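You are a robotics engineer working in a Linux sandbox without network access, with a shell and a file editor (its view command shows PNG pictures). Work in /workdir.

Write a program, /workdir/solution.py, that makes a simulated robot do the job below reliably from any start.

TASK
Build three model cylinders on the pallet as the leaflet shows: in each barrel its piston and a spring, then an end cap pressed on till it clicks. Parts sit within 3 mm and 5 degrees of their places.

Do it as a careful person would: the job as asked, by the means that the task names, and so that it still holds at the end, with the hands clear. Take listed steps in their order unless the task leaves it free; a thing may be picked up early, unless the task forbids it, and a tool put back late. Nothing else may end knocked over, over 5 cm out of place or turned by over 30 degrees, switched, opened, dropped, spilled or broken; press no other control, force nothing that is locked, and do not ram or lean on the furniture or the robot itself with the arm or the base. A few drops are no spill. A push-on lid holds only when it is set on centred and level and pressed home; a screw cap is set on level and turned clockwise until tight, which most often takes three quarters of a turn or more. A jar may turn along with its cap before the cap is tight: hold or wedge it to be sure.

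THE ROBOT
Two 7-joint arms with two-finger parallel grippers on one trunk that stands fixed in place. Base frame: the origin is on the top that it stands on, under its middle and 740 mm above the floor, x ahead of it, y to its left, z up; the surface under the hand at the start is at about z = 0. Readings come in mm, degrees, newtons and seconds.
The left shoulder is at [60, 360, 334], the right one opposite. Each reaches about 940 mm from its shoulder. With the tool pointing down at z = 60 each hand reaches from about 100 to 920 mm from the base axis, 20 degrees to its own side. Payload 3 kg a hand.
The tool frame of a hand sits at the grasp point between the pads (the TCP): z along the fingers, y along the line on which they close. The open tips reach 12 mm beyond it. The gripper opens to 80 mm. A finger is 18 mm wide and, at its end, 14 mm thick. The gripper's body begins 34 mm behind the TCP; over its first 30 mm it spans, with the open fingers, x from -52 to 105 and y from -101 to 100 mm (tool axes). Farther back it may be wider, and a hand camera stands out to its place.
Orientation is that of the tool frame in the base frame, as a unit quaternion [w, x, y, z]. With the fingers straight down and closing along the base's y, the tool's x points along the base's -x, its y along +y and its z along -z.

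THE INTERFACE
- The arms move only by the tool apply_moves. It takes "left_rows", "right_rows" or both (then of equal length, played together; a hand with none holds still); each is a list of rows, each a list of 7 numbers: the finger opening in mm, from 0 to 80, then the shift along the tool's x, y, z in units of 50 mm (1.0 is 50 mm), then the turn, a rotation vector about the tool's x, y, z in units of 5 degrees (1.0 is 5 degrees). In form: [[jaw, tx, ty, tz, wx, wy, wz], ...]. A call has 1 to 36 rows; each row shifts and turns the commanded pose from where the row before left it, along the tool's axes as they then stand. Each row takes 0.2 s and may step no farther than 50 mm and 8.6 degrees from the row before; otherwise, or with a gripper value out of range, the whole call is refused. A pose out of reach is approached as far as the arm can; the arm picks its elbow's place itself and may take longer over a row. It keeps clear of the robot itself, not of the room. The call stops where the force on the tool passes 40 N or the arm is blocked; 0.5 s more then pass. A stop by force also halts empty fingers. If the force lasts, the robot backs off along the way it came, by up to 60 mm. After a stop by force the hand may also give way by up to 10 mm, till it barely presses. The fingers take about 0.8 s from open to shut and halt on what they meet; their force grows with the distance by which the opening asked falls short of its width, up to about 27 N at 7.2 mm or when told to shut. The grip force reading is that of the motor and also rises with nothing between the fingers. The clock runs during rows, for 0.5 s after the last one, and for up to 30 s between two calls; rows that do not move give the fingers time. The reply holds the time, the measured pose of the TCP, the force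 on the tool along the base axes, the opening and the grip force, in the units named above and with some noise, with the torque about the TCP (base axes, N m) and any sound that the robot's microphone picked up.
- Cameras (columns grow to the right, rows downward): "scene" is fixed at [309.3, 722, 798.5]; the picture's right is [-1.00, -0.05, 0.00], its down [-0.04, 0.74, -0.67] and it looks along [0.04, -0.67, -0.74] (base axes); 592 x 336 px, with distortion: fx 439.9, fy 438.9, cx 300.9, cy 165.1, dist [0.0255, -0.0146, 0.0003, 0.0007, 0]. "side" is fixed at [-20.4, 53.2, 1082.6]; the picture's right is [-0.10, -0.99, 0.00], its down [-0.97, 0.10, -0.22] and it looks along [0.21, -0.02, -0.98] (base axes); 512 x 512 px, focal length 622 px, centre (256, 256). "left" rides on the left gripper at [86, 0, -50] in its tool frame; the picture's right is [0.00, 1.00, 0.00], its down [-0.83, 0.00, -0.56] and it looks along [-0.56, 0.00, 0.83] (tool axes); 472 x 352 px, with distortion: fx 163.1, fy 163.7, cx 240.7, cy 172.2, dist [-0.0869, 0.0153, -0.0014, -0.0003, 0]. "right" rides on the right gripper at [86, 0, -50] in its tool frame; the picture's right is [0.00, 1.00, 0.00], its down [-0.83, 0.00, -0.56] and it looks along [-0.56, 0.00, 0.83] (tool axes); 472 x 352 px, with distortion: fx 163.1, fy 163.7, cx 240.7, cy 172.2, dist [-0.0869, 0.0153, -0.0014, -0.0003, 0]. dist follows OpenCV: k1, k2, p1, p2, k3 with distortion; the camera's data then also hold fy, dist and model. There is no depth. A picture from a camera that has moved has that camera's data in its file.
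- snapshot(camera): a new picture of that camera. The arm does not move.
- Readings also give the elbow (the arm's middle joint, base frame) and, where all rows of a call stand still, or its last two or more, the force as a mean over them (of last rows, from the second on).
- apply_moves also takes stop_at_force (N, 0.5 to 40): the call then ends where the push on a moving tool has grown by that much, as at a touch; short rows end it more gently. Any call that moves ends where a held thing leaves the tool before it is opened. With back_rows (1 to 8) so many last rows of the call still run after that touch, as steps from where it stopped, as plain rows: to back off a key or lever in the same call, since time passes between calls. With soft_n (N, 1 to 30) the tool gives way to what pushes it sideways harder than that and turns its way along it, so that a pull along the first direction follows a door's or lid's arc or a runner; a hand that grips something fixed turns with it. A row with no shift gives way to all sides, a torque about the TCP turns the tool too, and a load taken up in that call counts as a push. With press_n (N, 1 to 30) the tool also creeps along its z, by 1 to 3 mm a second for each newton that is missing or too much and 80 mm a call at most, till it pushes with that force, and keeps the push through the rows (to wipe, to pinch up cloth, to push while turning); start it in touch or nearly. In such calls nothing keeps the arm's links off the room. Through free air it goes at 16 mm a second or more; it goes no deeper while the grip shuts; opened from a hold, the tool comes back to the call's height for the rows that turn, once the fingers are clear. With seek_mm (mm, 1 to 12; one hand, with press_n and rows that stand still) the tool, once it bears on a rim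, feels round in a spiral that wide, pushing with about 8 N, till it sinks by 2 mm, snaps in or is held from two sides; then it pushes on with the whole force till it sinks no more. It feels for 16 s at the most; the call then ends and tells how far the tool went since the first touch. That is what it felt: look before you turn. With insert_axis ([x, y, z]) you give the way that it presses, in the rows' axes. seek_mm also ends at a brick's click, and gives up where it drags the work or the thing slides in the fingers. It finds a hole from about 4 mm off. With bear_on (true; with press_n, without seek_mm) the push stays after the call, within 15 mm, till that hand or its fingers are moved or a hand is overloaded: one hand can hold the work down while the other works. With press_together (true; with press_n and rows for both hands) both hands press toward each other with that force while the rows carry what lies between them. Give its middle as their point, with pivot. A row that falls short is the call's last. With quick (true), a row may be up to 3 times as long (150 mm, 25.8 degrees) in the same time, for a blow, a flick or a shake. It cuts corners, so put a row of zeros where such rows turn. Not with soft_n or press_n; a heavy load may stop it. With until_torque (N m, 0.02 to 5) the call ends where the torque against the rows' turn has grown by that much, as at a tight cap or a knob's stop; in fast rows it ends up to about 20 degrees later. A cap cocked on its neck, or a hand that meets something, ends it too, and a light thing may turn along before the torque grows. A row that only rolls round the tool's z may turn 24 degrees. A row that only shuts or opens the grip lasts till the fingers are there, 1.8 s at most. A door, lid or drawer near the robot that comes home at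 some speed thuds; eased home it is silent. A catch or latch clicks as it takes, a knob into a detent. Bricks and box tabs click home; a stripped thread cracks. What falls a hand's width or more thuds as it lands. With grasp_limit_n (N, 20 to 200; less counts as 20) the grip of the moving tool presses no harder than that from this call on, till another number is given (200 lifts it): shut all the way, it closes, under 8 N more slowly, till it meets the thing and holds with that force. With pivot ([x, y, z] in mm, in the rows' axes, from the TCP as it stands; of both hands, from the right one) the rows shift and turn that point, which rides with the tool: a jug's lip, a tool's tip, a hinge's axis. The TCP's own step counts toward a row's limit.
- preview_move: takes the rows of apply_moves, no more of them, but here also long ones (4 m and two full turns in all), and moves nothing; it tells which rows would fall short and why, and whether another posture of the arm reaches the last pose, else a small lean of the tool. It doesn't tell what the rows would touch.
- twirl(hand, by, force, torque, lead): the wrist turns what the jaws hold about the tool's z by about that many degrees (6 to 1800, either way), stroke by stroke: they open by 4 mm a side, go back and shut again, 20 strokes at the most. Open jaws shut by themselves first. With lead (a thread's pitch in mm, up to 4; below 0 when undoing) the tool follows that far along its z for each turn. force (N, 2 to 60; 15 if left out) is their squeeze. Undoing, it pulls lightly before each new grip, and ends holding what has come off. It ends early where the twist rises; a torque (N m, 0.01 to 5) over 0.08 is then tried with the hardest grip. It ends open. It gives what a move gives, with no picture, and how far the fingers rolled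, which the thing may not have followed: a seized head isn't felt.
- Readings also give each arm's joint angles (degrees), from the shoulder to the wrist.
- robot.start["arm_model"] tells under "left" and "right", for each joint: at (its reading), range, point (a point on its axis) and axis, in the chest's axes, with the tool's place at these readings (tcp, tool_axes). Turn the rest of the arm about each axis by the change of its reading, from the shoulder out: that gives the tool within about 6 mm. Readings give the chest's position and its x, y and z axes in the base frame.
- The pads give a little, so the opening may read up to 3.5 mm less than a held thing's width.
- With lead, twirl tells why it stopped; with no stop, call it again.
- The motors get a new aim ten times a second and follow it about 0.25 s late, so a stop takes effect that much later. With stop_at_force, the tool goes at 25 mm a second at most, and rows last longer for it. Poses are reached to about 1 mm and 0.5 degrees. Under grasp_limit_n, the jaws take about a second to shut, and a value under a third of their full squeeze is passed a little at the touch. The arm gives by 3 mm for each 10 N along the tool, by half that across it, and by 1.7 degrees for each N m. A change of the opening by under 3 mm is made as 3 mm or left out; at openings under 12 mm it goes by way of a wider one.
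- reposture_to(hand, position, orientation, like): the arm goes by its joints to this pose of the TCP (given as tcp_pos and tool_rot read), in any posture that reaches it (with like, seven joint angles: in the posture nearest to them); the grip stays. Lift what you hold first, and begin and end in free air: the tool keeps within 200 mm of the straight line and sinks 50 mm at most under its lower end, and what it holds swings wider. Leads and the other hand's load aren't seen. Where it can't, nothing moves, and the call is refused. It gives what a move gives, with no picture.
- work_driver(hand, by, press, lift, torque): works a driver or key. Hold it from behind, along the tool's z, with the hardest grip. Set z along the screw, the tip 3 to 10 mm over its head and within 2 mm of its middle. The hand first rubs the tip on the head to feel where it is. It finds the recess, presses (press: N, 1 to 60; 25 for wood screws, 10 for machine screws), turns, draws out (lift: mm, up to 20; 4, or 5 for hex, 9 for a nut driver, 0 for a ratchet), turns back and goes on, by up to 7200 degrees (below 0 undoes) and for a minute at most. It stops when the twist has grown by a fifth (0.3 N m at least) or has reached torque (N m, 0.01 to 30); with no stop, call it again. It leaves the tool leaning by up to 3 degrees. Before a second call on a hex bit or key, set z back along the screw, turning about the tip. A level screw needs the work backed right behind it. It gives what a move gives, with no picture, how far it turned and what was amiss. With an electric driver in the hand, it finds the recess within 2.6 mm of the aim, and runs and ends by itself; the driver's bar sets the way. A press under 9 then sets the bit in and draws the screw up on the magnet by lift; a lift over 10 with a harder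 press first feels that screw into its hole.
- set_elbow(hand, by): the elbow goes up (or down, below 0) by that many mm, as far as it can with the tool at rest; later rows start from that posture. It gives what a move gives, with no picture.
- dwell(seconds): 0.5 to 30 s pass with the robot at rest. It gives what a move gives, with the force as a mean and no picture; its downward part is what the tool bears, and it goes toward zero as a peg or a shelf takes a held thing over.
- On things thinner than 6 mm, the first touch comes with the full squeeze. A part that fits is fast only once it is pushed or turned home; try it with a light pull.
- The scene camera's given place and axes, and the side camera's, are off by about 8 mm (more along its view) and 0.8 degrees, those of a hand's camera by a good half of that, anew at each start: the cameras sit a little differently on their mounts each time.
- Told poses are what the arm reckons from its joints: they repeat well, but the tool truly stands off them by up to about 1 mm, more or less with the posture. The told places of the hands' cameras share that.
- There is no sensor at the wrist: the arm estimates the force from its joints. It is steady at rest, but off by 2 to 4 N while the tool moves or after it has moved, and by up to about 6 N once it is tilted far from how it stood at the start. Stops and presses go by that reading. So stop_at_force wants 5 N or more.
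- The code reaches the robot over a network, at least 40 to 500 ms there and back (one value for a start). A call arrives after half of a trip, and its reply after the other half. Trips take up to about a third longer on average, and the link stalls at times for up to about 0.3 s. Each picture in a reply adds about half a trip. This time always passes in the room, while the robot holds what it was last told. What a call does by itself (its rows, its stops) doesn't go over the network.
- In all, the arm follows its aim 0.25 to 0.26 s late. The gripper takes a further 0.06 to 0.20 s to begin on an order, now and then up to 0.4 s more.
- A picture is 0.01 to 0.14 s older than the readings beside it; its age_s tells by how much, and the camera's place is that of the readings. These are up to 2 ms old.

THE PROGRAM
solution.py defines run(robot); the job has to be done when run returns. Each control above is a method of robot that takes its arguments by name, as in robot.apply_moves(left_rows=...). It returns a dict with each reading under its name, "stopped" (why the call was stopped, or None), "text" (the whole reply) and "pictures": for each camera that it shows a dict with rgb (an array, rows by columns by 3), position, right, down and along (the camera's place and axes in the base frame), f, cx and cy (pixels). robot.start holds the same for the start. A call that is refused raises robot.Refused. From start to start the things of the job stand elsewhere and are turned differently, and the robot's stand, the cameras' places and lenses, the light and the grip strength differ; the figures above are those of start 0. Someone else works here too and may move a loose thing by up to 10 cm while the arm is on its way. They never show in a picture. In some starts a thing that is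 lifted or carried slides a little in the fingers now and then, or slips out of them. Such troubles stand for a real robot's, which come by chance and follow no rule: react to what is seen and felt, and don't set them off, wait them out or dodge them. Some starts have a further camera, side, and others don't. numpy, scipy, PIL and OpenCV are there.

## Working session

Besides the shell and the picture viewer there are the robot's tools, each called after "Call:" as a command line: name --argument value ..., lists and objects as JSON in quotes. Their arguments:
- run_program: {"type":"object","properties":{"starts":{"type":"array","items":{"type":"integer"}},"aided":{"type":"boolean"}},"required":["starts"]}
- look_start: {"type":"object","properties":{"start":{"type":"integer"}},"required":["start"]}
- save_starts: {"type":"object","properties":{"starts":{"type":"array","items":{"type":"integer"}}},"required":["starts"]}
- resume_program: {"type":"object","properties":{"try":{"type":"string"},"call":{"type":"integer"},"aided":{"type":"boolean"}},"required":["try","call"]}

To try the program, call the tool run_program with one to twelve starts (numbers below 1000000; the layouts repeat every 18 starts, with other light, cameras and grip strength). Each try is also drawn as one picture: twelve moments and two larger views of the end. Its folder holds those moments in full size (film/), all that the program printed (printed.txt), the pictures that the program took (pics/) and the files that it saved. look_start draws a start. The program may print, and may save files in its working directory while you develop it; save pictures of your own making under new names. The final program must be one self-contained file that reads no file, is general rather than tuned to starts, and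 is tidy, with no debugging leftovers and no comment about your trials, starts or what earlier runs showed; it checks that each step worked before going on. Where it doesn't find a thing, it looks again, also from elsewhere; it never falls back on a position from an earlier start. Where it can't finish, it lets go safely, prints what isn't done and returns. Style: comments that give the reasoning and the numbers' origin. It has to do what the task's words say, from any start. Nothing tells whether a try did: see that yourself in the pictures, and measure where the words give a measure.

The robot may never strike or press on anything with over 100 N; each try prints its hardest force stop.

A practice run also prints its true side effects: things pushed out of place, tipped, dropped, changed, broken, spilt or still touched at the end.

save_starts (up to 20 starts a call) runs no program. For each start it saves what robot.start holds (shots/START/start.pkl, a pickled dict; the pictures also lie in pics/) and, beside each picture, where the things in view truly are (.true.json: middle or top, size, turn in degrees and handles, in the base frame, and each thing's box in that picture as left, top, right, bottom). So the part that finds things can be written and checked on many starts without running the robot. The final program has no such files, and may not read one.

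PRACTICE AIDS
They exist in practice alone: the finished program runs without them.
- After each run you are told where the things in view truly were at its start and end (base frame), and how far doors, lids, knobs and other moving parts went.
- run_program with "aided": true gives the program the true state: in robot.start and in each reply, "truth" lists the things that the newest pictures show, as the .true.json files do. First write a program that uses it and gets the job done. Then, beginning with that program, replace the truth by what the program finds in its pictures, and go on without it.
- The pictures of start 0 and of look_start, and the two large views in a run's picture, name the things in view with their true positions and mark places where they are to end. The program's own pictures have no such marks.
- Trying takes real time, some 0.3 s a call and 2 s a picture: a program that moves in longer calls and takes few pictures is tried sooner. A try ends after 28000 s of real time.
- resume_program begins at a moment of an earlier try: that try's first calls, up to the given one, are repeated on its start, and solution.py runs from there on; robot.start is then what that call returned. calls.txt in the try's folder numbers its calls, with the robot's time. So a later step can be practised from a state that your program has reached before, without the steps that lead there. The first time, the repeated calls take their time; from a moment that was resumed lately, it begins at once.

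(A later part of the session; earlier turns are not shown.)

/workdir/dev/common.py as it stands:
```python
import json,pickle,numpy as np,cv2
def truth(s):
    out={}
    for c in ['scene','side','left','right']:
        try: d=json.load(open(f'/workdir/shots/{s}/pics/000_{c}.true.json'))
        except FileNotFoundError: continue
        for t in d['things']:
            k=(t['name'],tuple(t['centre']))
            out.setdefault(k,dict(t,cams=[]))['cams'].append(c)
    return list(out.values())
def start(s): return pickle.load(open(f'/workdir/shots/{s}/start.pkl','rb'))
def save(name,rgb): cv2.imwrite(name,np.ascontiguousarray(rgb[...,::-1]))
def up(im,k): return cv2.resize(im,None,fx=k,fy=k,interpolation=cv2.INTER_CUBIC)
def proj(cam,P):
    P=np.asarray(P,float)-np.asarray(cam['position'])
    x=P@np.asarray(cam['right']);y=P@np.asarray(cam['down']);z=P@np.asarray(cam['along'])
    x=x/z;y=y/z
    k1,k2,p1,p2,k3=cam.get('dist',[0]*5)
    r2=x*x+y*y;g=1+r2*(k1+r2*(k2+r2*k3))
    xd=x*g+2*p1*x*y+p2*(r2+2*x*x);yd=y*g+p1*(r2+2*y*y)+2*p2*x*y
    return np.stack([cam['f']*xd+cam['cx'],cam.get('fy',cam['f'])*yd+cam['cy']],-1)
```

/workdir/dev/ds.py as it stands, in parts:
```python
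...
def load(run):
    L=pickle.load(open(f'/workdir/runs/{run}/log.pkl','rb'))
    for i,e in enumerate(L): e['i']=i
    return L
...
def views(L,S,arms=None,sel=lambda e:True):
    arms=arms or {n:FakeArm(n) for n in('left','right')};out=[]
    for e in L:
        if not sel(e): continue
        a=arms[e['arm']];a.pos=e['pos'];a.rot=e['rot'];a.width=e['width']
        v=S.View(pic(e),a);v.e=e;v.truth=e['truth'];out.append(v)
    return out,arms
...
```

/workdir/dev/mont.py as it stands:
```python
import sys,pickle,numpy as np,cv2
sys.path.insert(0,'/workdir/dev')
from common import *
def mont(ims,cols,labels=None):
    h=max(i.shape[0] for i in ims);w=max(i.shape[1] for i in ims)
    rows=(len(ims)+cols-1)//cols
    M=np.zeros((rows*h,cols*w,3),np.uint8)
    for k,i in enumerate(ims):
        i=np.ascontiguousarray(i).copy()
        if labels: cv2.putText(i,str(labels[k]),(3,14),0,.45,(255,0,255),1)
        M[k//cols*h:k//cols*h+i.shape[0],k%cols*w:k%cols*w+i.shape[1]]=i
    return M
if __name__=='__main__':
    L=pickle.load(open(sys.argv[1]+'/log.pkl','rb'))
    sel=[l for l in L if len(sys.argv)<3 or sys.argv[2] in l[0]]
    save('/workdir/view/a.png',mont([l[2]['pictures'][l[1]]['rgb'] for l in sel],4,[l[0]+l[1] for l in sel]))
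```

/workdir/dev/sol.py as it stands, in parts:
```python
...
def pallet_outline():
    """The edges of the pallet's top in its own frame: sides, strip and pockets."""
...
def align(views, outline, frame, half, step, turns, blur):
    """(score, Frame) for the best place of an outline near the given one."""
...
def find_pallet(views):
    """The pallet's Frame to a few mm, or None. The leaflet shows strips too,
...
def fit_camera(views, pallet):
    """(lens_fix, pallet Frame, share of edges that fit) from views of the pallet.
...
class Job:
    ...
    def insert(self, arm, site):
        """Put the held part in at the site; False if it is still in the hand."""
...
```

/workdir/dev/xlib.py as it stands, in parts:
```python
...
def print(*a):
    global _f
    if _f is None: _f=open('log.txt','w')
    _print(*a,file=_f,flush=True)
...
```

```bash
cd /workdir && cat src/20_vision.py | sed -n 1,330p
```

```text
# --------------------------------------------------------------------------
# Pictures
# --------------------------------------------------------------------------
#
# Things are found by their edges, since glare and the hand's own shadow
# change colours a lot. An outline is an array (n, 2, 3) of short strokes,
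# each from a point on an edge to another a little way along it.

def blurred(image, sigma):
    return cv2.GaussianBlur(image, (0, 0), sigma)


def sample(image, pixels):
    """The image's values at an array (..., 2) of places between its pixels."""
    places = pixels.reshape(-1, 2).astype(np.float32)
    count = len(places)
    # OpenCV wants a map of under 32767 rows and columns.
    places = np.resize(places, (count // 256 + 1, 256, 2))
    values = cv2.remap(image, places, None, cv2.INTER_LINEAR)
    values = values.reshape(-1, *image.shape[2:])[:count]
    return values.reshape(pixels.shape[:-1] + image.shape[2:])


class View:
    """A picture from a hand's camera.

    The camera sits a few mm and up to a degree off its told place. The arm's
    `lens_fix` holds that error: a shift and a turn in the camera's axes.
    """

    def __init__(self, picture, arm):
        self.arm, self.tool_pos, self.tool_rot = arm, arm.pos, arm.rot
        self.told_pos = np.array(picture["position"], float)
        self.told_rot = np.array([picture[axis] for axis in ("right", "down", "along")]).T
        self.focal = np.array([picture["f"], picture.get("fy", picture["f"])])
        self.centre = np.array([picture["cx"], picture["cy"]])
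        self.dist = np.array(picture.get("dist", np.zeros(5)), float)
        self.rgb = picture["rgb"].astype(np.float32)
        self.usable = np.zeros(self.rgb.shape[:2], np.uint8)
        self.usable[3:-3, 3:-3] = 1
        for low, high in hand_boxes(arm.read("grip_width"))[SEEN_BOXES]:
            corners = np.array(list(product(*zip(low, high))))
            self.mask(corners @ self.tool_rot.T + self.tool_pos)

    def camera(self, fix=None):
        fix = self.arm.lens_fix if fix is None else fix
        return self.told_pos + self.told_rot @ fix[:3], self.told_rot @ turn_by(fix[3:])

    @property
    def eye(self):
        return self.camera()[0]

    def project(self, points, fix=None):
        """The pixels of points (..., 3); those behind the camera land outside."""
        eye, rot = self.camera(fix)
        x, y, depth = np.moveaxis((points - eye) @ rot, -1, 0)
        # Beyond the picture's corners the lens formula folds back on itself.
        depth = np.maximum(depth, np.hypot(x, y) / 2.6 + 1e-6)
        x, y = x / depth, y / depth
        k1, k2, p1, p2, k3 = self.dist
        r2 = x * x + y * y
        gain = 1 + r2 * (k1 + r2 * (k2 + r2 * k3)) + 2 * (p1 * y + p2 * x)
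        return np.stack([x * gain + p2 * r2, y * gain + p1 * r2], -1) * self.focal + self.centre

    def on_plane(self, pixels, height):
        """Where the rays of pixels (n, 2) meet a level plane."""
        eye, rot = self.camera()
        ideal = (pixels - self.centre) / self.focal
        ideal = cv2.undistortPoints(ideal[:, None], np.eye(3), self.dist)[:, 0]
        rays = np.c_[ideal, np.ones(len(ideal))] @ rot.T
        return eye + rays * (height - eye[2]) / np.minimum(rays[:, 2:], -1e-3)

    def mask(self, corners):
        """Leave out the part of the picture that a convex thing hides."""
        # The lens bends straight edges, so points along them are needed too.
        points = np.linspace(corners[:, None], corners, 12).reshape(-1, 3)
        hull = cv2.convexHull(self.project(points).round().astype(np.int32))
        cv2.fillConvexPoly(self.usable, hull, 0)

    def without(self, points):
        """A twin of this view in which a convex thing is masked."""
        twin = copy(self)
        twin.usable = self.usable.copy()
        twin.mask(points)
        return twin

    def repeats(self, old):
        """Whether both were taken from one place. Poses repeat to about 3 mm and 1 degree."""
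        return (self.arm is old.arm and np.linalg.norm(self.tool_pos - old.tool_pos) < 8
                and np.linalg.norm(turn_of(self.tool_rot @ old.tool_rot.T)) < 3)

    def since(self, old):
        """A twin of this view without the edges that the old one has as well."""
        pixels = np.indices(self.usable.shape)[::-1].reshape(2, -1).T
        then = sample(old.grain, old.project(self.on_plane(pixels, PALLET_TOP / 2)))
        shared = ((self.grain * then.reshape(self.grain.shape)).sum(2)
                  / ((self.grain ** 2).sum(2) + 1e-6))
        twin = copy(self)
        twin.grain, twin.soft = self.grain * np.clip(1 - shared, 0, 1)[..., None], {}
        return twin

    def shows(self, pixels):
        return sample(self.usable, pixels) > 0

    @cached_property
    def grain(self):
        """Per pixel, how clear an edge is there and twice its direction, as a vector.

        Dividing by the contrast nearby makes faint and strong edges count
        alike, and keeps sharp what the lens has blurred.
        """
        tone = blurred(np.log(self.rgb + 30), 0.6)
        dx, dy = (cv2.Sobel(tone, -1, *order, scale=1 / 8) for order in ((1, 0), (0, 1)))
        xx, yy, xy = ((a * b).sum(2) for a, b in ((dx, dx), (dy, dy), (dx, dy)))
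        noise = 12 * np.median(xx + yy) + 0.02 ** 2
        return np.dstack([xx - yy, 2 * xy]) / (blurred(xx + yy, 2) + noise)[..., None]

    def agreement(self, strokes, shifts, blur):
        """For each shift of the outline: its summed edge score, and the strokes in sight."""
        along = unit(np.diff(self.project(strokes), axis=1)[:, 0] + 1e-9)
        wanted = -np.c_[along[:, 0] ** 2 - along[:, 1] ** 2, 2 * along[:, 0] * along[:, 1]]
        pixels = self.project(strokes[:, 0] + shifts[:, None])
        if blur not in self.soft:
            self.soft[blur] = blurred(self.grain, blur)
        shown = self.shows(pixels)
        return ((sample(self.soft[blur], pixels) * wanted).sum(2) * shown).sum(1), shown.sum(1)

    @cached_property
    def soft(self):
        return {}

    @cached_property
    def smooth(self):
        return blurred(self.rgb, 0.6)

    def edges(self, strokes, reach):
        """For strokes in pixels: the normal, the way along it to an edge, and a weight."""
        start, along = strokes[:, 0], unit(strokes[:, 1] - strokes[:, 0] + 1e-9)
        normal = along[:, ::-1] * [1, -1]
        steps = np.arange(-reach - 1, reach + 1.01, 0.5)
        across = start[:, None] + steps[:, None] * normal[:, None]
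        profile = sum(sample(self.smooth, across + aside * along[:, None])
                      for aside in (-1, 0, 1)) / 3
        slope = np.linalg.norm(profile[:, 2:] - profile[:, :-2], axis=2)
        before, here, after, steps = slope[:, :-2], slope[:, 1:-1], slope[:, 2:], steps[2:-2]
        # A near edge wins over one that is twice as strong but far.
        merit = ((here >= before) & (here > after)) * np.sqrt(here) * np.exp(-(steps / reach) ** 2)
        best = np.arange(len(start)), merit.argmax(1)
        bend = np.minimum(before - 2 * here + after, -1e-6)
        way = (steps + 0.25 * (before - after) / bend)[best]
        # Sensor noise gives slopes of up to about 3 grey levels a pixel.
        weight = np.clip((here[best] - 3) / 10, 0, 1) * (merit[best] > 0)
        weight *= self.shows(start) & self.shows(start + way[:, None] * normal)
        return normal, np.where(weight > 0, way, 0), weight


def best_shift(views, outline_for, shifts, blur):
    """(score, shift) for the shift that lays an outline best on the pictures' edges."""
    total, count = sum((np.array(view.agreement(outline_for(view), shifts, blur))
                        for view in views), np.zeros((2, len(shifts))))
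    # A few strokes alone, at a picture's border, can agree by chance.
    scores = total / (count + 15)
    return scores.max(), shifts[scores.argmax()]


def refine(views, pixels_for, spread, reaches):
    """The parameters that put outlines on edges, and the share of strokes that fit.

    `pixels_for(view, parameters)` gives the strokes in pixels. The parameters
    start at zero, and `spread` tells how far each is expected to be off.
    """
    spread = np.asarray(spread, float)
    scaled = np.zeros(len(spread))
    for reach in reaches:
        rates, ways, weights, shown = [], [], [], 0
        for view in views:
            strokes = pixels_for(view, scaled * spread)
            normal, way, weight = view.edges(strokes, reach)
            nudged = [pixels_for(view, (scaled + nudge) * spread)[:, 0] - strokes[:, 0]
                      for nudge in 0.01 * np.eye(len(spread))]
            rates.append((nudged * normal).sum(2).T / 0.01)
            ways.append(way)
            weights.append(weight)
            shown += view.shows(strokes[:, 0]).sum()
        rates, ways, weights = (np.concatenate(each) for each in (rates, ways, weights))
        step = np.zeros(len(spread))
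        for _ in range(5):
            # Neighbouring strokes err together, so each counts as good to 1 px only.
            trust = weights / (1 + ((ways - rates @ step) / (reach / 4)) ** 2)
            step = np.linalg.solve((rates.T * trust) @ rates + np.eye(len(spread)),
                                   rates.T @ (trust * ways) - scaled)
        scaled += step
    fitting = (np.abs(ways - rates @ step) < 0.8) & (weights > 0.2)
    return scaled * spread, fitting.sum() / max(shown, 1)


def line_strokes(start, end, spacing):
    start, end = np.array(start, float), np.array(end, float)
    points = lattice(start, end - start, spacing=spacing)
    return np.stack([points, points + 0.5 * unit(end - start)], 1)


def ring_strokes(part, radius, height, count):
    points, out = part.ring(radius, height, count)
    return np.stack([points, points + 0.5 * np.cross(part.axis, out)], 1)


def square(half, step):
    """Level shifts of up to `half` in x and y."""
    steps = np.arange(-half, half + step / 2, step)
    return np.array(list(product(steps, steps, [0.0])))


# --------------------------------------------------------------------------
# Finding the pallet and the leaflet
# --------------------------------------------------------------------------

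def pallet_outline():
    """The edges of the pallet's top in its own frame: sides, strip and pockets."""
    x, y = PALLET_HALF
    lines = [((side * x, -62), (side * x, 62)) for side in (-1, 1)]
    lines += [((-38, side * y), (38, side * y)) for side in (-1, 1)]
    lines += [((edge, -21), (edge, 21)) for edge in STRIP_X]
    strokes = [line_strokes((*a, PALLET_TOP), (*b, PALLET_TOP), 4) for a, b in lines]
    for x, y in POCKETS:
        pocket = Part("cap", np.array([x, y, PALLET_TOP]))
        strokes.append(ring_strokes(pocket, POCKET_RADIUS, 0, 32))
    return np.vstack(strokes)


def strips(view):
    """A pallet Frame for each way to read an orange bar in the picture as its strip."""
    red, green, blue = np.moveaxis(view.smooth + 1, 2, 0)
    table = np.median((view.smooth + 1)[view.usable > 0], axis=0)
    orange = ((green / red < 0.78 * table[1] / table[0]) & (green / red > 0.3)
              & (blue / green < 0.9 * table[2] / table[1]) & (red > 50) & (view.usable > 0))
    count, labels = cv2.connectedComponents(orange.astype(np.uint8))
    for label in range(1, count):
        pixels = np.argwhere(labels == label)[:, ::-1]
        if len(pixels) > 25:
            points = view.on_plane(pixels, PALLET_TOP)[:, :2].astype(np.float32)
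            middle, sides, angle = cv2.minAreaRect(points)
            if 38 < max(sides) < 60 and min(sides) < 16:
                for yaw in angle + 90 * (sides[0] > sides[1]) + np.array([0, 180]):
                    origin = flat(middle) - turn_by(UP * yaw) @ [np.mean(STRIP_X), 0, 0]
                    yield Frame(origin, wrapped(yaw))


def align(views, outline, frame, half, step, turns, blur):
    """(score, Frame) for the best place of an outline near the given one."""
    tried = []
    for yaw in frame.yaw + np.array(turns):
        strokes = Frame(frame.origin, yaw).place(outline)
        score, shift = best_shift(views, lambda _: strokes, square(half, step), blur)
        tried.append((score, Frame(frame.origin + shift, yaw)))
    return max(tried, key=first)


def find_pallet(views):
    """The pallet's Frame to a few mm, or None. The leaflet shows strips too,
    but no pallet's edges stand round them."""
    outline = pallet_outline()[::2]
    tried = [align([view], outline, frame, 6, 2, range(-6, 7, 3), 1.0)
             for view in views for frame in strips(view)]
    tried.sort(key=first, reverse=True)
    good = [frame for score, frame in tried if score > 0.5 * tried[0][0]]
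    if not good or tried[0][0] < 0.3:
        return None
    alike = [frame for frame in good if np.linalg.norm(frame.origin - good[0].origin) < 30]
    return Frame(np.mean([frame.origin for frame in alike], 0), good[0].yaw)


def fit_camera(views, pallet):
    """(lens_fix, pallet Frame, share of edges that fit) from views of the pallet.

    The pallet stays put while the hand turns and tilts round it, so what
    moves from picture to picture is the camera's error.
    """
    outline = pallet_outline()

    def moved(by):
        return Frame(pallet.origin + [*by[6:8], 0], pallet.yaw + by[8])

    # Each picture is first matched alone, since at the start they disagree
    # by more than the distance between neighbouring edges.
    matches = [align([view], outline[::2], pallet, 21, 3, (-3, 0, 3), 2.0)[1] for view in views]
    start = least_squares(
        lambda by: np.concatenate([by[:6] / [5, 5, 5, 0.5, 0.5, 0.5] * 3] + [
            (view.project(moved(by).place(outline[::8, 0]), by[:6])
             - view.project(match.place(outline[::8, 0]))).ravel()
            for view, match in zip(views, matches)]),
        np.zeros(9), loss="soft_l1", f_scale=2).x

    def pixels_for(view, by):
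        return view.project(moved(start + by).place(outline), (start + by)[:6])

    by, share = refine(views, pixels_for, [8, 8, 8, 1, 1, 1, 10, 10, 3], (7, 5, 3.5, 2.5, 2, 2))
    return (start + by)[:6], moved(start + by), share


def find_leaflet(views):
    """The leaflet's Frame: first the line of its front edge, then its place along it."""
    front = line_strokes((0, -LEAFLET_HALF, 0), (0, LEAFLET_HALF, 0), 14)
    slopes = [line_strokes((0, y, 0), LEAFLET_RIDGE * 0.6 + (0, y, 0), 10)
              for y in (-LEAFLET_HALF, LEAFLET_HALF)]
    # The printed face begins 3 mm behind the board's foremost corner.
    outline = np.vstack([front, *slopes]) + [3, 0, 0]
    across = line_strokes((0, -450, 0), (0, 450, 0), 14)
    # The table's own rear edge lies farther off than 660 mm.
    forward = np.arange(300, 660, 3)[:, None] * [1.0, 0, 0]
    lines = [(*best_shift(views, lambda _: across @ turn_by(UP * yaw).T, forward, 1.5), yaw)
             for yaw in np.arange(-45, 45.1, 1.5)]
    _, origin, yaw = max(lines, key=first)
    sideways = np.arange(-450, 450, 3)[:, None] * turn_by(UP * yaw)[:, 1]
    _, shift = best_shift(views, lambda _: Frame(origin, yaw).place(outline), sideways, 1.5)
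    score, frame = align(views, outline, Frame(origin + shift, yaw), 8, 2, (-2, -1, 0, 1, 2), 1.0)
    return frame if score > 0.35 else None


# --------------------------------------------------------------------------
# Finding parts
# --------------------------------------------------------------------------

# Typical colours under any of the lights, as logarithms of the ratio of the
# part's red, green and blue to those of the table beside it.
TINTS = {
    "red barrel": (-0.25, -1.15, -1.05), "black barrel": (-1.4, -1.3, -1.15),
    "silver barrel": (0.0, 0.05, 0.2), "brass piston": (-0.3, -0.4, -1.1),
```

```bash
cd /workdir && cat src/20_vision.py | sed -n 330,700p
```

```text
    "silver barrel": (0.0, 0.05, 0.2), "brass piston": (-0.3, -0.4, -1.1),
    "nylon piston": (0.0, 0.05, 0.15), "spring": (-0.6, -0.55, -0.45),
    "cap": (-1.35, -0.5, 0.25),
}

# Edge scores: a part's own outline gets 0.65 to 1.3 from afar and 0.4 or more
# from close by, a wrong outline up to 0.5, the bare table under 0.2.
FOUND = 0.52
WORTH_A_LOOK = 0.25     # glare on a lying piston brings it down to 0.3
CONFIRMED = 0.48
STILL_THERE = 0.3
NEW = 0.2               # what is left of old edges scores under 0.18
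# In a pocket, the rims of the layer below score well too. These values lie
# between the scores with and without the part.
SEATED = {BARREL: 0.5, PISTON: 0.53, SPRING: 0.08, CAP: 0.85}


def part_outline(part, eye, spacing):
    """The rims and flanks that can be seen from `eye`."""
    stack = part.shape.stack
    rims = part.shape.rims + (PISTON_FOOT,) * (part.shape is PISTON and part.lying)
    strokes = [ring_strokes(part, radius, height, int(2 * np.pi * radius / spacing) + 4)
               for radius, height in rims]
    aside = np.cross(part.axis, eye - part.foot)
    distance = np.linalg.norm(aside)
    for (radius, bottom, top), side in product(stack, (-1, 1)):
        if distance > 2 * radius + 20 and top - bottom > 3:
            # A flank is where the line of sight grazes the cylinder.
            near = radius / distance
            flank = part.foot + near * (np.cross(aside, part.axis) * near
                                        + side * np.sqrt(1 - near ** 2) * aside)
            slant = np.linalg.norm(eye - part.foot) / distance
            strokes.append(line_strokes(flank + part.axis * (bottom + 1),
                                        flank + part.axis * (top - 1), spacing * slant))
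    strokes = np.vstack(strokes)
    # A stroke is hidden if its ray to the eye runs 0.6 mm deep through the part.
    rays = strokes[:, :1] + unit(eye - strokes[:, :1]) * np.arange(2.5, 50, 1.5)[:, None]
    height = (rays - part.foot) @ part.axis
    off_axis = np.linalg.norm(np.cross(rays - part.foot, part.axis), axis=-1)
    inside = [(off_axis < radius - 0.6) & (bottom + 0.6 < height) & (height < top - 0.6)
              for radius, bottom, top in stack]
    return strokes[~np.any(inside, axis=(0, 2))]


def tint(views, part):
    """The colour where the part would be, in the terms of TINTS; None if unseen."""
    core = np.vstack([part.ring((radius + part.shape.bore) / 2, height, 8)[0]
                      for radius, bottom, top in part.shape.stack
                      for height in (top - 1, (bottom + top) / 2)])
    beside = Part(part.kind, flat(part.middle) + UP * part.lowest).ring(36, 0, 24)[0]
    tints = []
    for view in views:
        pixels = [view.project(points) for points in (core, beside)]
        colours = [sample(view.rgb, each)[view.shows(each)] for each in pixels]
        if min(map(len, colours)) >= 8:
            inner, outer = (np.median(np.log(each + 10), axis=0) for each in colours)
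            tints.append(inner - outer)
    return np.median(tints, axis=0) if tints else None


def fit_part(views, part, spread, axes=np.eye(3)):
    """The part, shifted along and turned about `axes` to lie on the edges."""
    outlines = {view: part_outline(part, view.eye, 1.5) for view in views}

    def motion(by):
        rot = turn_by(axes @ by[3:])
        return rot, part.middle + axes @ by[:3] - rot @ part.middle

    def pixels_for(view, by):
        rot, shift = motion(by)
        return view.project(outlines[view] @ rot.T + shift)

    return part.moved(*motion(refine(views, pixels_for, spread, (3, 2, 2))[0]))


def resting_spread(part):
    """How far a part at rest may be off: sideways, and in the way that it points."""
    return [3, 3, 0.1, 0, 0, 10 * part.lying]


def resting_axes(shape, yaws=range(0, 360, 15)):
    """The ways that a part can rest on something level."""
    # A piston's rod slopes down from the disc's edge to its own end.
    slope = (12.3 - 5) / 36 if shape is PISTON else 0
    lying = [unit(turn_by(UP * yaw) @ [1, 0, -slope]) for yaw in yaws]
    return [UP, *lying] + [-UP] * (shape is not PISTON)


def off_colour(colour, kind):
    """The doubt that a colour casts. Shadow and glare change brightness more than hue."""
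    miss = colour - TINTS[kind]
    return 0.8 * np.sum((miss - 0.7 * miss.mean()) ** 2)


def outline_score(views, part, within):
    return best_shift(views, lambda view: part_outline(part, view.eye, 1.5),
                      square(within, 1), 0.8)[0]


def close_merit(views, part):
    """The outline's score, raised by a colour that is the part's and not the table's."""
    colour = tint(views, part)
    if colour is None:
        return 0.0
    telling = min(off_colour(np.zeros(3), part.kind), 0.35)
    return outline_score(views, part, 0) + telling - off_colour(colour, part.kind)


def identify(views, spot, kinds, axes_for):
    """(merit, Part) for the likeliest of the kinds at rest within 15 mm of the spot."""
    views = [view for view in views if view.shows(view.project(spot + 10 * UP))]
    best = (0.0, None)
    for shape in dict.fromkeys(SHAPE_OF[kind] for kind in kinds if views):
        alike = [kind for kind in kinds if SHAPE_OF[kind] is shape]
        tried = []
        for axis in axes_for(shape):
            part = Part(alike[0], spot, axis).resting_at(spot)
            score, shift = best_shift(views, lambda view: part_outline(part, view.eye, 4),
                                      square(15, 2), 0.8)
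            tried.append((score, part.foot + shift, axis))
        score, foot, axis = max(tried, key=first)
        colour = tint(views, Part(alike[0], foot, axis)) if score > best[0] else None
        for kind in alike * (colour is not None):
            merit = score - off_colour(colour, kind)
            if merit > best[0]:
                best = (merit, Part(kind, foot, axis))
    return best


def busy_spots(views, room):
    """Places on the free table where nearly every picture shows edges.

    A thing covers its own place from all sides, and others from some only.
    """
    across = np.arange(-660, 660, 3.0)
    places = np.stack(np.meshgrid(np.arange(-40, 630, 3.0), across, 8.0), -1)[:, :, 0]
    seen = []
    for view in views:
        pixels = view.project(places)
        busy = sample(blurred(np.linalg.norm(view.grain, axis=2), 2.5), pixels)
        seen.append(np.where(view.shows(pixels), busy, np.inf))
    count = np.isfinite(seen).sum(0)
    fused = np.take_along_axis(np.sort(seen, axis=0), count[None] // 4, 0)[0]
    fused = blurred(np.where(count > 0, fused, 0).astype(np.float32), 1.5)
    # The table's sides, 550 mm off or more, are busy all along.
    sides = across[(np.median(fused, axis=1) > 0.25) & (np.abs(across) > 500)]
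    fused[(across < sides[sides < 0].max(initial=-700) + 12)
          | (across > sides[sides > 0].min(initial=700) - 12)] = 0
    peaks = places[(fused == ndimage.maximum_filter(fused, 9)) & (fused > 0.25)]
    return [flat(spot) for spot in peaks if room.is_table(spot)]


def pallet_spots(pallet):
    """Places where a dropped part may rest: the pallet's top, plate and pockets."""
    top = lattice((-42, -66, PALLET_TOP), (84, 0, 0), (0, 132, 0), spacing=30)
    ledges = lattice((-40, -88, PLATE_TOP), (80, 0, 0), (0, 176, 0), spacing=30)
    pockets = [(*pocket, SEAT[BARREL]) for pocket in POCKETS]
    return pallet.place(np.vstack([top, ledges[np.abs(ledges[:, 1]) > 80], pockets]))


def mask_fixed(views, room):
    for view in views:
        view.mask(room.leaflet.place(LEAFLET_CORNERS))
        for part in room.built():
            view.mask(part.hull()[::3])


class Scan:
    """Pictures of the whole table, in which the loose parts are sought.

    The pallet's own edges can pass for almost any part that lies on or beside
    it. So such readings rest on `fresh` edges only, which the first pictures
    from the same places lack.
    """

    def __init__(self, views, room):
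        mask_fixed(views, room)
        self.views, self.room = views, room
        self.fresh = [view.since(old) for view in views for old in room.first_views
                      if view.repeats(old)]

    def nearest_views(self, point):
        showing = [view for view in self.views if view.shows(view.project(point))]
        return sorted(showing, key=lambda view: np.linalg.norm(view.eye - point))[:6]

    def bears_out(self, part):
        return part.standing and part.lowest < 5 or outline_score(self.fresh, part, 1) > NEW

    def table_places(self, views):
        views = [view.without(self.room.pallet.place(PALLET_CORNERS)) for view in views]
        return [(spot, views) for spot in busy_spots(views, self.room)]

    def likely(self, places, kinds, axes_for, least):
        room = self.room

        def is_open(point, berth):
            return all(np.linalg.norm(point - part.middle) > berth
                       for part in room.loose + room.built())

        readings = [(*identify(views, spot, kinds, axes_for), views)
                    for spot, views in places if is_open(spot + 10 * UP, 24)]
        for merit, part, views in sorted(readings, key=first, reverse=True):
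            if (merit > least and part.kind in room.missing() and is_open(part.middle, 18)
                    and (part.lowest > 5 or room.is_table(part.middle))):
                yield fit_part(views, part, resting_spread(part))

    def candidates(self):
        """Readings of the parts that `room.loose` lacks, while the caller fills it.

        First come those that clearly stand on the table, then those that have
        fallen or are on the pallet, then the faint ones.
        """
        room, on_table = self.room, self.table_places(self.views)
        # At first all kinds are tried, lest a part be taken for one that's missing.
        yield from self.likely(on_table, list(SHAPE_OF), lambda _: [UP], FOUND)
        if room.missing() and self.fresh:
            places = self.table_places(self.fresh)
            places += [(spot, self.fresh) for spot in pallet_spots(room.pallet)]
            yield from self.likely(places, list(room.missing()), resting_axes, WORTH_A_LOOK)
        yield from self.likely(on_table, list(room.missing()), lambda _: [UP], WORTH_A_LOOK)


def all_axes():
    """Directions all round, about 15 degrees apart."""
    heights = np.linspace(-1, 1, 180)
    turns = np.arange(180) * np.pi * (3 - np.sqrt(5))     # the golden angle
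    across = np.sqrt(1 - heights ** 2)
    return np.c_[across * np.cos(turns), across * np.sin(turns), heights]


def tones_round(view, middle, radii):
    """Log brightness on level circles, as an array (radius, direction)."""
    pixels = view.project(middle + np.multiply.outer(radii, COMPASS))
    return np.log(sample(view.smooth, pixels).mean(-1) + 10)


def is_inverted(views, part):
    """Whether a barrel shows no bore, or a cap its spigot, 10 to 15 mm off the axis.

    Across that band a cap's tone varies by 0.03 on top and 0.11 underneath,
    a barrel's by over 0.4 on top and by under 0.13 underneath.
    """
    top = part.middle + UP * part.height / 2
    tones = np.hstack([tones_round(view, top, np.arange(10.5, 15.1, 0.5)) for view in views])
    relief = np.median(np.ptp(tones, axis=0))
    return relief > 0.06 if part.shape is CAP else relief < 0.27 and part.shape is BARREL


def spring_axis(views, middle):
    """The way that a spring points, which its outline hardly tells.

    Standing, it shows a bright coil round a dark bore. Lying, it is striped.
    """
    tones = np.hstack([tones_round(view, middle, [2.0, 7.7]) for view in views])
    if np.median(tones[1] - tones[0]) > 0.25:     # 0.5 or more standing, about 0 lying
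        return UP
    patch = (middle + 6 * UP + square(4, 0.5)).reshape(17, 17, 3)
    slopes = np.hstack([np.reshape(np.gradient(sample(view.rgb, view.project(patch)).sum(2)), (2, -1))
                        for view in views])
    return flat(np.linalg.eigh(slopes @ slopes.T)[1][:, 1])


def recognise(views, guess, room, is_credible):
    """The part that close pictures show near the guess, in any attitude; or None."""
    def best_among(axes, levels, spread_for):
        spot = flat(guess.middle)
        shifts = np.vstack([square(12, 2) + UP * level for level in levels])
        tried = []
        for axis in axes:
            part = Part(guess.kind, spot, axis).resting_at(spot)
            score, shift = best_shift(views, lambda view: part_outline(part, view.eye, 4),
                                      shifts, 2.0)
            tried.append((score, part.moved(np.eye(3), shift)))
        tried.sort(key=first, reverse=True)
        fits = [fit_part(views, part, spread_for(part)) for _, part in tried[:8]]
        return max(((close_merit(views, part) * is_credible(part), part) for part in fits),
                   key=first)

    mask_fixed(views, room)
    merit, part = best_among(resting_axes(guess.shape), [guess.lowest], resting_spread)
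    others = room.obstacles(but=[guess])
    if (np.linalg.norm(others[:, :3] - guess.middle, axis=1) - others[:, 3]).min() < 30:
        # It may lean on something. With that much freedom, the fit has to be clearly better.
        levels = SEAT[BARREL] * (guess.lowest > 30) + np.array([0, 7, 14])
        free_merit, free = best_among(all_axes(), levels, lambda _: [3, 3, 3, 10, 10, 10])
        if free_merit > merit + 0.15:
            merit, part = free_merit, free
    if merit < CONFIRMED:
        return None
    axis = part.axis
    views = [view for view in views if view.shows(view.project(part.middle))] or views
    if part.shape is SPRING:
        axis = spring_axis(views, part.middle)
    elif not part.lying and part.standing == is_inverted(views, part):
        axis = -axis
    return Part(part.kind, part.middle - axis * part.height / 2, axis)


def sight_part(views, part):
    """The part as close pictures show it, or None if it isn't in the last one.

    If it has moved, the earlier pictures are out of date.
    """
    score, shift = best_shift(views[-1:], lambda view: part_outline(part, view.eye, 1.5),
                              square(10, 1), 1.0)
    part = part.moved(np.eye(3), shift)
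    if score < STILL_THERE and close_merit(views[-1:], part) < CONFIRMED:
        return None
    return fit_part(views[-1:] if np.linalg.norm(shift) > 2.5 else views, part, resting_spread(part))


def sight_held(view, held):
    """The held part in the tool frame, as the picture shows it.

    One picture can't tell a shift toward the camera's side from one along
    the fingers, so a slide is taken to be downward, as weight would make it.
    The pads centre the part; what it seems off between them is the camera's
    error, which is kept, because it is in the sighting of the target too.
    """
    part = held.moved(view.tool_rot, view.tool_pos)
    drops = np.arange(-8, 12.1, 0.5)[:, None] * -UP
    _, shift = best_shift([view], lambda _: part_outline(part, view.eye, 1.5), drops, 1.0)
    axes = np.array([np.cross(view.tool_rot[:, 1], UP), view.tool_rot[:, 1], UP]).T
    slid = part.moved(np.eye(3), shift)
    # The fit itself scatters by up to 4 degrees and 1.5 mm; less isn't believed.
    seen = fit_part([view], slid, [0.05, 1, 2, 0, 3, 0], axes)
    if seen.axis @ part.axis > np.cos(np.radians(4)):
        moved = fit_part([view], slid, [0.05, 1, 2, 0, 0, 0], axes).foot - part.foot
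        seen = part.moved(np.eye(3), moved if abs(moved[2]) > 1.5 else flat(moved))
    return seen.moved(view.tool_rot.T, -view.tool_rot.T @ view.tool_pos)


def sight_pocket(view, pallet, site):
    """The middle of an empty pocket, from its rim and the pallet's edges near it."""
    outline = pallet_outline()
    near = np.linalg.norm(outline[:, 0, :2] - site.offset, axis=1) < 50
    strokes = pallet.place(outline[near])
    shift, _ = refine([view], lambda view, by: view.project(strokes + flat(by)), [1, 1], (3, 2, 2))
    return pallet.place([*site.offset, 0]) + flat(shift)


def seated_score(view, part):
    """The edge score of the uppermost rims. A spring's are too much like the
    bore's, so for it this tells how bright its top coil is against both sides."""
    if part.shape is SPRING:
        tones = tones_round(view, part.foot + 16.4 * UP, np.arange(5.75, 10.8, 0.25))
        ridges = tones[3:-3] - np.maximum(tones[:-6], tones[6:])
        return np.percentile(ridges.max(0), 70)
    rims = [ring_strokes(part, radius, height, 24) for radius, height in part.shape.rims
            if height > part.height - 2]
    return best_shift([view], lambda _: np.vstack(rims), square(2, 0.5), 0.8)[0]


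def shows_seated(view, part):
    """Whether the part's top is seen where it belongs, from above."""
    return seated_score(view, part) > SEATED[part.shape]
```

```bash
cd /workdir && cat dev/ds.py; python3 dev/ds.py 022_start53 13,14,15,16,17,18,19,20,21 3 1.0; dev/L 022_start37 349 400 170
```

```text
import sys,pickle,numpy as np,cv2
sys.path.insert(0,'/workdir/dev')
from common import *
from mont import mont
def load(run):
    L=pickle.load(open(f'/workdir/runs/{run}/log.pkl','rb'))
    for i,e in enumerate(L): e['i']=i
    return L
def rgb(e):
    r=e['pic']['rgb']
    return r if r.ndim==3 else cv2.imdecode(r,1)[...,::-1].copy()
def pic(e): return dict(e['pic'],rgb=rgb(e))
if __name__=='__main__':
    L=load(sys.argv[1]);sel=sys.argv[2]
    if sel[0].isdigit():
        idx=[]
        for s in sel.split(','):
            a=s.split('-');idx+=list(range(int(a[0]),int(a[-1])+1))
        S=[L[i] for i in idx]
    else: S=[e for e in L if sel in e['tag']]
    k=float(sys.argv[4]) if len(sys.argv)>4 else 1
    save('/workdir/view/a.png',mont([up(rgb(e),k) for e in S[:16]],int(sys.argv[3]) if len(sys.argv)>3 else 4,[f"{e['i']} {e['tag']} {e['arm'][0]}" for e in S]))
class FakeArm:
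    def __init__(s,name): s.name=name;s.lens_fix=np.zeros(6);s.side=1 if name=='left' else -1
    def read(s,w): return s.width
def views(L,S,arms=None,sel=lambda e:True):
    arms=arms or {n:FakeArm(n) for n in('left','right')};out=[]
    for e in L:
        if not sel(e): continue
        a=arms[e['arm']];a.pos=e['pos'];a.rot=e['rot'];a.width=e['width']
        v=S.View(pic(e),a);v.e=e;v.truth=e['truth'];out.append(v)
    return out,arms
RUNS=[f'012_start{i}' for i in(1,2,3,4,5,6,7,8,9,10,11,13)]
np.set_printoptions(suppress=True,precision=2,linewidth=200)
def thing(L,name): return [t for e in L for t in e['truth'] if name in t['name']][0]
def draw(v,strokes,k=3,box=None,col=(255,0,255),im=None):
    if im is None: im=up(np.clip(v.rgb,0,255).astype(np.uint8),k)
    for p in v.project(strokes[:,0]):
        c=tuple(((p+.5)*k-.5).round().astype(int).tolist());cv2.circle(im,c,1 if k>2 else 0,col if v.shows(p[None])[0] else (0,255,255),-1)
    return im
NAMES = {'red cylinder barrel': 'red barrel', 'black cylinder barrel': 'black barrel', 'silver cylinder barrel': 'silver barrel', 'brass rod piston': 'brass piston', 'nylon rod piston': 'nylon piston', 'return spring': 'spring', 'cylinder end cap': 'cap'}
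def true_parts(S,truth):
    out=[]
    for t in truth:
        if t['name'] in NAMES:
            p=S.Part(NAMES[t['name']],np.zeros(3));p.foot=np.array(t['centre'],float);p.foot[2]=t['foot_top_z'][0];p.t=t
            if not any(np.linalg.norm(p.foot-q.foot)<3 and p.kind==q.kind for q in out): out.append(p)
    return out
def prepared(S,r,sel=lambda e:True):
    FIX=pickle.load(open('/workdir/dev/fix.pkl','rb'))
    L=load(r);arms={n:FakeArm(n) for n in('left','right')}
    for n,a in arms.items(): a.lens_fix=FIX[r][n][0];a.pallet=S.Frame(*FIX[r][n][1])
    return L,arms
[349]  r 9 [440.3 -359.8 369.5] F [0.2 -2.3 -2.3] w 24.0 q [11 -31 -10 143 -5 67 5] t 511.2  
[349] STEP examine brass piston [ 48.4 236.7  22. ] [0. 0. 1.] views 84 3 -> [ 49.  236.3  22.1] [0. 0. 1.] 1.37 err [0.  0.3 0.1] tilt 0
[349] STEP found 7 view 85 worst [(1.3 'spring')] missing {} strays []
[350]   preview right: row 12 (row 12: the arm would meet the robot's body; short by 10.0 mm and 0.0 degrees; another posture of the arm reaches
[351]   preview right: row 9 (row 9: the arm would meet the robot's body; short by 9.0 mm and 0.0 degrees; another posture of the arm reaches th
[352]   preview right: row 11 12 (row 11: the arm would meet the robot's body; short by 36.0 mm and 0.0 degrees; another posture of the arm rea
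[353]   preview right: row 13 14 (row 13: the arm would meet the robot's body; short by 35.0 mm and 0.0 degrees; another posture of the arm rea
[354]   preview right: row 9 10 (row 9: the arm would meet the robot's body; short by 35.0 mm and 0.0 degrees; another posture of the arm reach
[355]   preview right: row 10 11 (row 10: the arm would meet the robot's body; short by 36.0 mm and 0.0 degrees; another posture of the arm rea
[356]   preview right: row 12 13 (row 12: the arm would meet the robot's body; short by 36.0 mm and 0.0 degrees; another posture of the arm rea
[357]   preview right: row 10 (row 10: the arm would meet the robot's body; short by 12.0 mm and 0.0 degrees; another posture of the arm reaches
[358]   preview right: row 12 (row 12: the arm would meet the robot's body; short by 12.0 mm and 0.0 degrees; another posture of the arm reaches
[359]   preview right: row 9 (row 9: the arm would meet the robot's body; short by 12.0 mm and 0.0 degrees; another posture of the arm reaches t
[360]   preview right: row 10 (row 10: the arm would meet the robot's body; short by 12.0 mm and 0.0 degrees; another posture of the arm reaches
[361]   preview right: row 10 (row 10: the arm would meet the robot's body; short by 12.0 mm and 0.0 degrees; another posture of the arm reaches
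[363]  r 1 [440.3 -360.2 370.7] F [1.2 -1.3 -2.2] w 24.0 q [11 -31 -10 143 -5 68 5] t 529.4  
[364]  r 8 [288.5 -409.4 719.4] F [-0.1 0.4 -1.5] w 24.0 q [5 -57 -3 113 -10 94 10] t 532.0  
[365]  l 9 [439.6 359.1 369.7] F [-0.9 0.9 0.5] w 20.0 q [-42 -39 35 142 22 72 -20] t 534.5  
[366] STEP pick brass piston [ 49.  236.3  22.1]  left -50 53
[368]  l 20 [56.9 227.0 75.0] F [-0.2 0.8 1.8] w 24.0 q [-23 -26 107 166 44 72 -17] t 539.7  
[369]   sight brass piston [ 49.3 236.3   0.1] moved [ 0.3 -0.  -0. ] err [0.3 0.3 0.1] tilt 0
[370]    set_e l 0 [57.2 226.6 75.0] F [-1.0 0.3 1.4] w 24.0 q [-35 -13 113 168 33 64 -8] t 541.4  
[372]  l 3 [73.1 209.3 66.7] F [-1.9 -0.2 1.1] w 24.0 q [-41 -20 119 163 37 67 -13] t 543.1  
[373]   sight brass piston [ 49.3 236.4   0.1] moved [-0.1  0.1  0. ] err [0.3 0.4 0.1] tilt 0
[374]  l 13 [55.0 228.5 46.2] F [-1.1 0.2 2.1] w 24.0 q [-43 -24 127 165 45 64 -17] t 546.8  
[374] EVENT hindered ['attempt:2043' 'advance:2035' 'fetch:1814' 'pick:1852']
[375]  l 7 [96.1 180.7 149.9] F [-1.8 0.4 -0.8] w 24.0 q [-47 18 108 161 -1 75 21] t 549.0  
[376]    set_e l 0 [96.3 180.0 149.9] F [-1.4 0.6 0.1] w 24.0 q [-96 6 161 161 11 76 8] t 551.1  
[378]  l 18 [438.1 361.3 370.8] F [-0.2 0.0 -0.2] w 24.0 q [-125 47 135 142 -31 77 28] t 555.6  
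[379]    repos l 0 [440.4 360.2 369.6] F [0.7 -0.3 0.9] w 24.0 q [0 -31 0 143 0 67 0] t 561.7  
[379] EVENT reposture
[380] STEP pick brass piston [ 49.3 236.4  22.1]  left -50 53
[382]  l 20 [55.0 226.4 76.3] F [-1.9 -0.3 0.9] w 24.0 q [35 4 34 169 16 58 5] t 571.1  
[383]   sight brass piston [ 49.4 236.3   0.1] moved [ 0.1 -0.1 -0. ] err [0.4 0.3 0.1] tilt 0
[385]  l 3 [72.4 208.8 67.4] F [-1.4 1.0 1.6] w 24.0 q [34 9 31 165 11 57 7] t 573.0  
[386]   sight brass piston [ 49.4 236.3   0. ] moved [-0.  0. -0.] err [0.4 0.3 0. ] tilt 0
[387]  l 13 [56.7 228.9 47.5] F [-1.6 -1.0 -0.8] w 24.0 q [35 13 31 168 11 50 8] t 576.7  
[387] EVENT hindered ['attempt:2043' 'advance:2035' 'fetch:1814' 'pick:1852']
[388]  l 7 [97.4 180.5 150.2] F [-2.1 0.7 0.5] w 24.0 q [33 -7 33 161 16 78 3] t 578.8  
[390]  l 18 [439.8 359.2 371.1] F [-0.4 -0.8 1.0] w 24.0 q [0 -31 0 143 0 68 0] t 583.4  
[391] STEP pick brass piston [ 49.4 236.3  22. ]  left -50 53
[393]  l 20 [57.6 226.3 73.8] F [-1.5 0.0 1.3] w 24.0 q [35 5 34 169 16 57 5] t 592.6  
[394]   sight brass piston [ 49.4 236.3   0. ] moved [-0. -0. -0.] err [0.4 0.3 0. ] tilt 0
[396]  l 3 [72.5 208.8 66.5] F [-1.9 -0.1 0.2] w 24.0 q [34 9 32 165 11 57 8] t 594.6  
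[397]   sight brass piston [ 49.3 236.3   0. ] moved [-0.  0. -0.] err [0.3 0.3 0. ] tilt 0
[398]  l 13 [56.5 228.9 46.8] F [-1.2 -0.8 -0.9] w 24.0 q [35 14 31 168 10 50 9] t 598.3  
[398] EVENT hindered ['attempt:2043' 'advance:2035' 'fetch:1814' 'pick:1852']
[399]  l 7 [97.3 179.6 150.9] F [-1.1 0.7 -0.4] w 24.0 q [33 -7 33 161 15 78 3] t 600.4  
```

View /workdir/view/a.png

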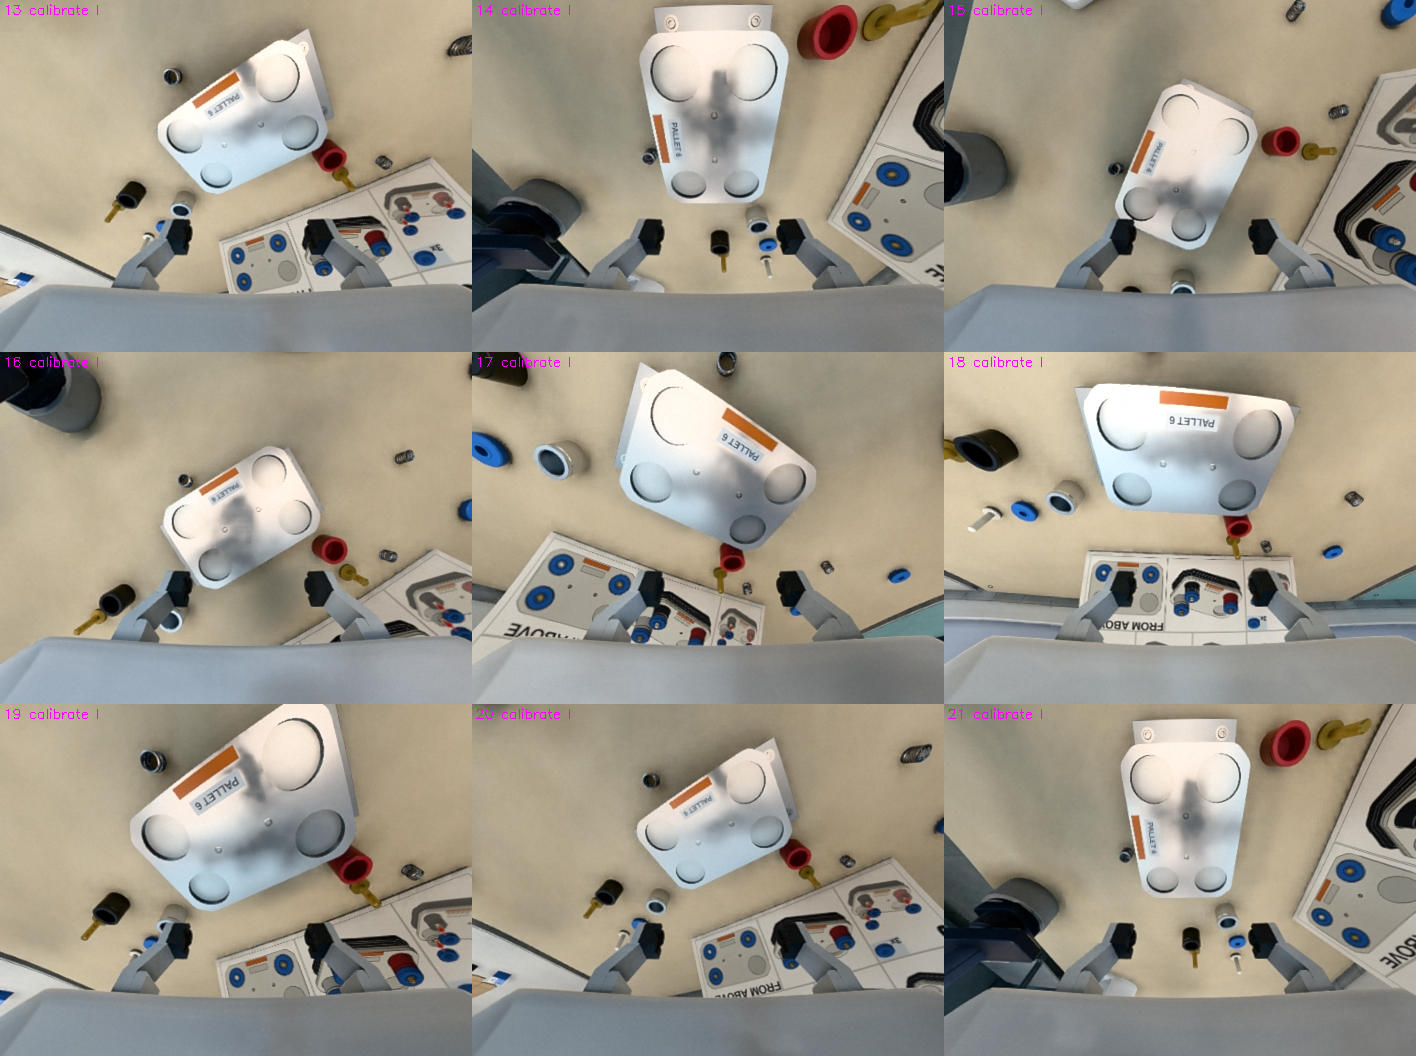

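```bash
cd /workdir && cat dev/common.py | head -30; cat > dev/t_cal.py <<'E'
import sys; sys.path.insert(0,'/workdir/dev')
from ds import *
import sol as S
r=sys.argv[1]
L=load(r)
V,arms=views(L,S,sel=lambda e:e['tag']=='survey')
print([ (e['i'],e['tag'],e['arm'][0]) for e in L[:22]])
pal=S.find_pallet(V); print(pal, [t for t in L[13]['truth'] if 'pallet' in t['name']])
C,arms=views(L,S,sel=lambda e:e['tag']=='calibrate')
outline=S.pallet_outline()
for k in range(0,len(C),7):
    vs=C[k:k+7]
    print(vs[0].arm.name, vs[0].focal, vs[0].centre, vs[0].dist)
    for v in vs:
        s,m=S.align([v], outline[::2], pal, 21, 3, (-3, 0, 3), 2.0); print('   ',round(s,2),m.origin-pal.origin,m.yaw-pal.yaw)
    print(S.fit_camera(vs,pal))
E
python3 dev/t_cal.py 022_start53
```

```text
import json,pickle,numpy as np,cv2
def truth(s):
    out={}
    for c in ['scene','side','left','right']:
        try: d=json.load(open(f'/workdir/shots/{s}/pics/000_{c}.true.json'))
        except FileNotFoundError: continue
        for t in d['things']:
            k=(t['name'],tuple(t['centre']))
            out.setdefault(k,dict(t,cams=[]))['cams'].append(c)
    return list(out.values())
def start(s): return pickle.load(open(f'/workdir/shots/{s}/start.pkl','rb'))
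def save(name,rgb): cv2.imwrite(name,np.ascontiguousarray(rgb[...,::-1]))
def up(im,k): return cv2.resize(im,None,fx=k,fy=k,interpolation=cv2.INTER_CUBIC)
def proj(cam,P):
    P=np.asarray(P,float)-np.asarray(cam['position'])
    x=P@np.asarray(cam['right']);y=P@np.asarray(cam['down']);z=P@np.asarray(cam['along'])
    x=x/z;y=y/z
    k1,k2,p1,p2,k3=cam.get('dist',[0]*5)
    r2=x*x+y*y;g=1+r2*(k1+r2*(k2+r2*k3))
    xd=x*g+2*p1*x*y+p2*(r2+2*x*x);yd=y*g+p1*(r2+2*y*y)+2*p2*x*y
    return np.stack([cam['f']*xd+cam['cx'],cam.get('fy',cam['f'])*yd+cam['cy']],-1)
[(0, 'survey', 'l'), (1, 'survey', 'l'), (2, 'survey', 'l'), (3, 'survey', 'r'), (4, 'survey', 'r'), (5, 'survey', 'r'), (6, 'calibrate', 'r'), (7, 'calibrate', 'r'), (8, 'calibrate', 'r'), (9, 'calibrate', 'r'), (10, 'calibrate', 'r'), (11, 'calibrate', 'r'), (12, 'calibrate', 'r'), (13, 'calibrate', 'l'), (14, 'calibrate', 'l'), (15, 'calibrate', 'l'), (16, 'calibrate', 'l'), (17, 'calibrate', 'l'), (18, 'calibrate', 'l'), (19, 'calibrate', 'l'), (20, 'calibrate', 'l'), (21, 'calibrate', 'l')]
Frame(origin=array([294.39, 133.18,   0.  ]), yaw=np.float64(-0.1660308837890625)) [{'name': 'build pallet', 'centre': [290.0, 130.0, 30.0], 'size': [162.0, 110.0, 47.0], 'yaw': -90.0, 'tilt': 0, 'foot_top_z': [6.0, 53.0]}]
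right [163.1 163.7] [240.7 172.2] [-0.09  0.02 -0.   -0.    0.  ]
    0.63 [-6. -6.  0.] 0.0
    0.66 [-3. -6.  0.] 0.0
    0.66 [-6. -6.  0.] 0.0
    0.67 [-6. -6.  0.] 0.0
    0.63 [-9. -3.  0.] 0.0
    0.56 [-9. -3.  0.] 0.0
    0.57 [-6. -6.  0.] 0.0
(array([-0.44,  1.56,  1.42, -0.56,  0.16,  0.22]), Frame(origin=array([289.78, 130.15,   0.  ]), yaw=np.float64(-0.028978664410693855)), np.float64(0.9673239436619718))
left [163.1 163.7] [240.7 172.2] [-0.09  0.02 -0.   -0.    0.  ]
    0.37 [6. 3. 0.] 0.0
    0.34 [6. 0. 0.] 0.0
    0.32 [3. 0. 0.] 0.0
    0.39 [3. 0. 0.] 0.0
    0.33 [-6.  3.  0.] 0.0
    0.31 [-3.  6.  0.] 0.0
    0.26 [-3.  9.  0.] 0.0
(array([-3.27, -0.03, -6.35, -0.09, -1.3 , -0.81]), Frame(origin=array([291.03, 131.7 ,   0.  ]), yaw=np.float64(0.03294808188723719)), np.float64(0.33056478405315615))
left [163.1 163.7] [240.7 172.2] [-0.09  0.02 -0.   -0.    0.  ]
    0.4 [6. 3. 0.] 0.0
    0.36 [6. 0. 0.] 0.0
    0.41 [3. 3. 0.] 0.0
    0.45 [3. 3. 0.] 0.0
    0.38 [-6.  3.  0.] 0.0
    0.35 [-3.  6.  0.] 0.0
    0.32 [-3.  6.  0.] 0.0
(array([-4.38,  3.03, -4.42,  0.22, -1.06,  1.6 ]), Frame(origin=array([291.87, 130.1 ,   0.  ]), yaw=np.float64(-2.3268278548359813)), np.float64(0.3399449035812672))
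left [163.1 163.7] [240.7 172.2] [-0.09  0.02 -0.   -0.    0.  ]
    0.42 [6. 3. 0.] 0.0
    0.35 [3. 0. 0.] -3.0
    0.47 [3. 3. 0.] 0.0
    0.46 [3. 3. 0.] 0.0
    0.41 [-6.  0.  0.] 0.0
    0.4 [3. 0. 0.] 3.0
    0.38 [0. 0. 0.] 0.0
(array([-0.61,  5.16, -5.66,  0.65, -0.74,  1.19]), Frame(origin=array([295.44, 133.31,   0.  ]), yaw=np.float64(-1.695724478022337)), np.float64(0.4156129741616273))
```

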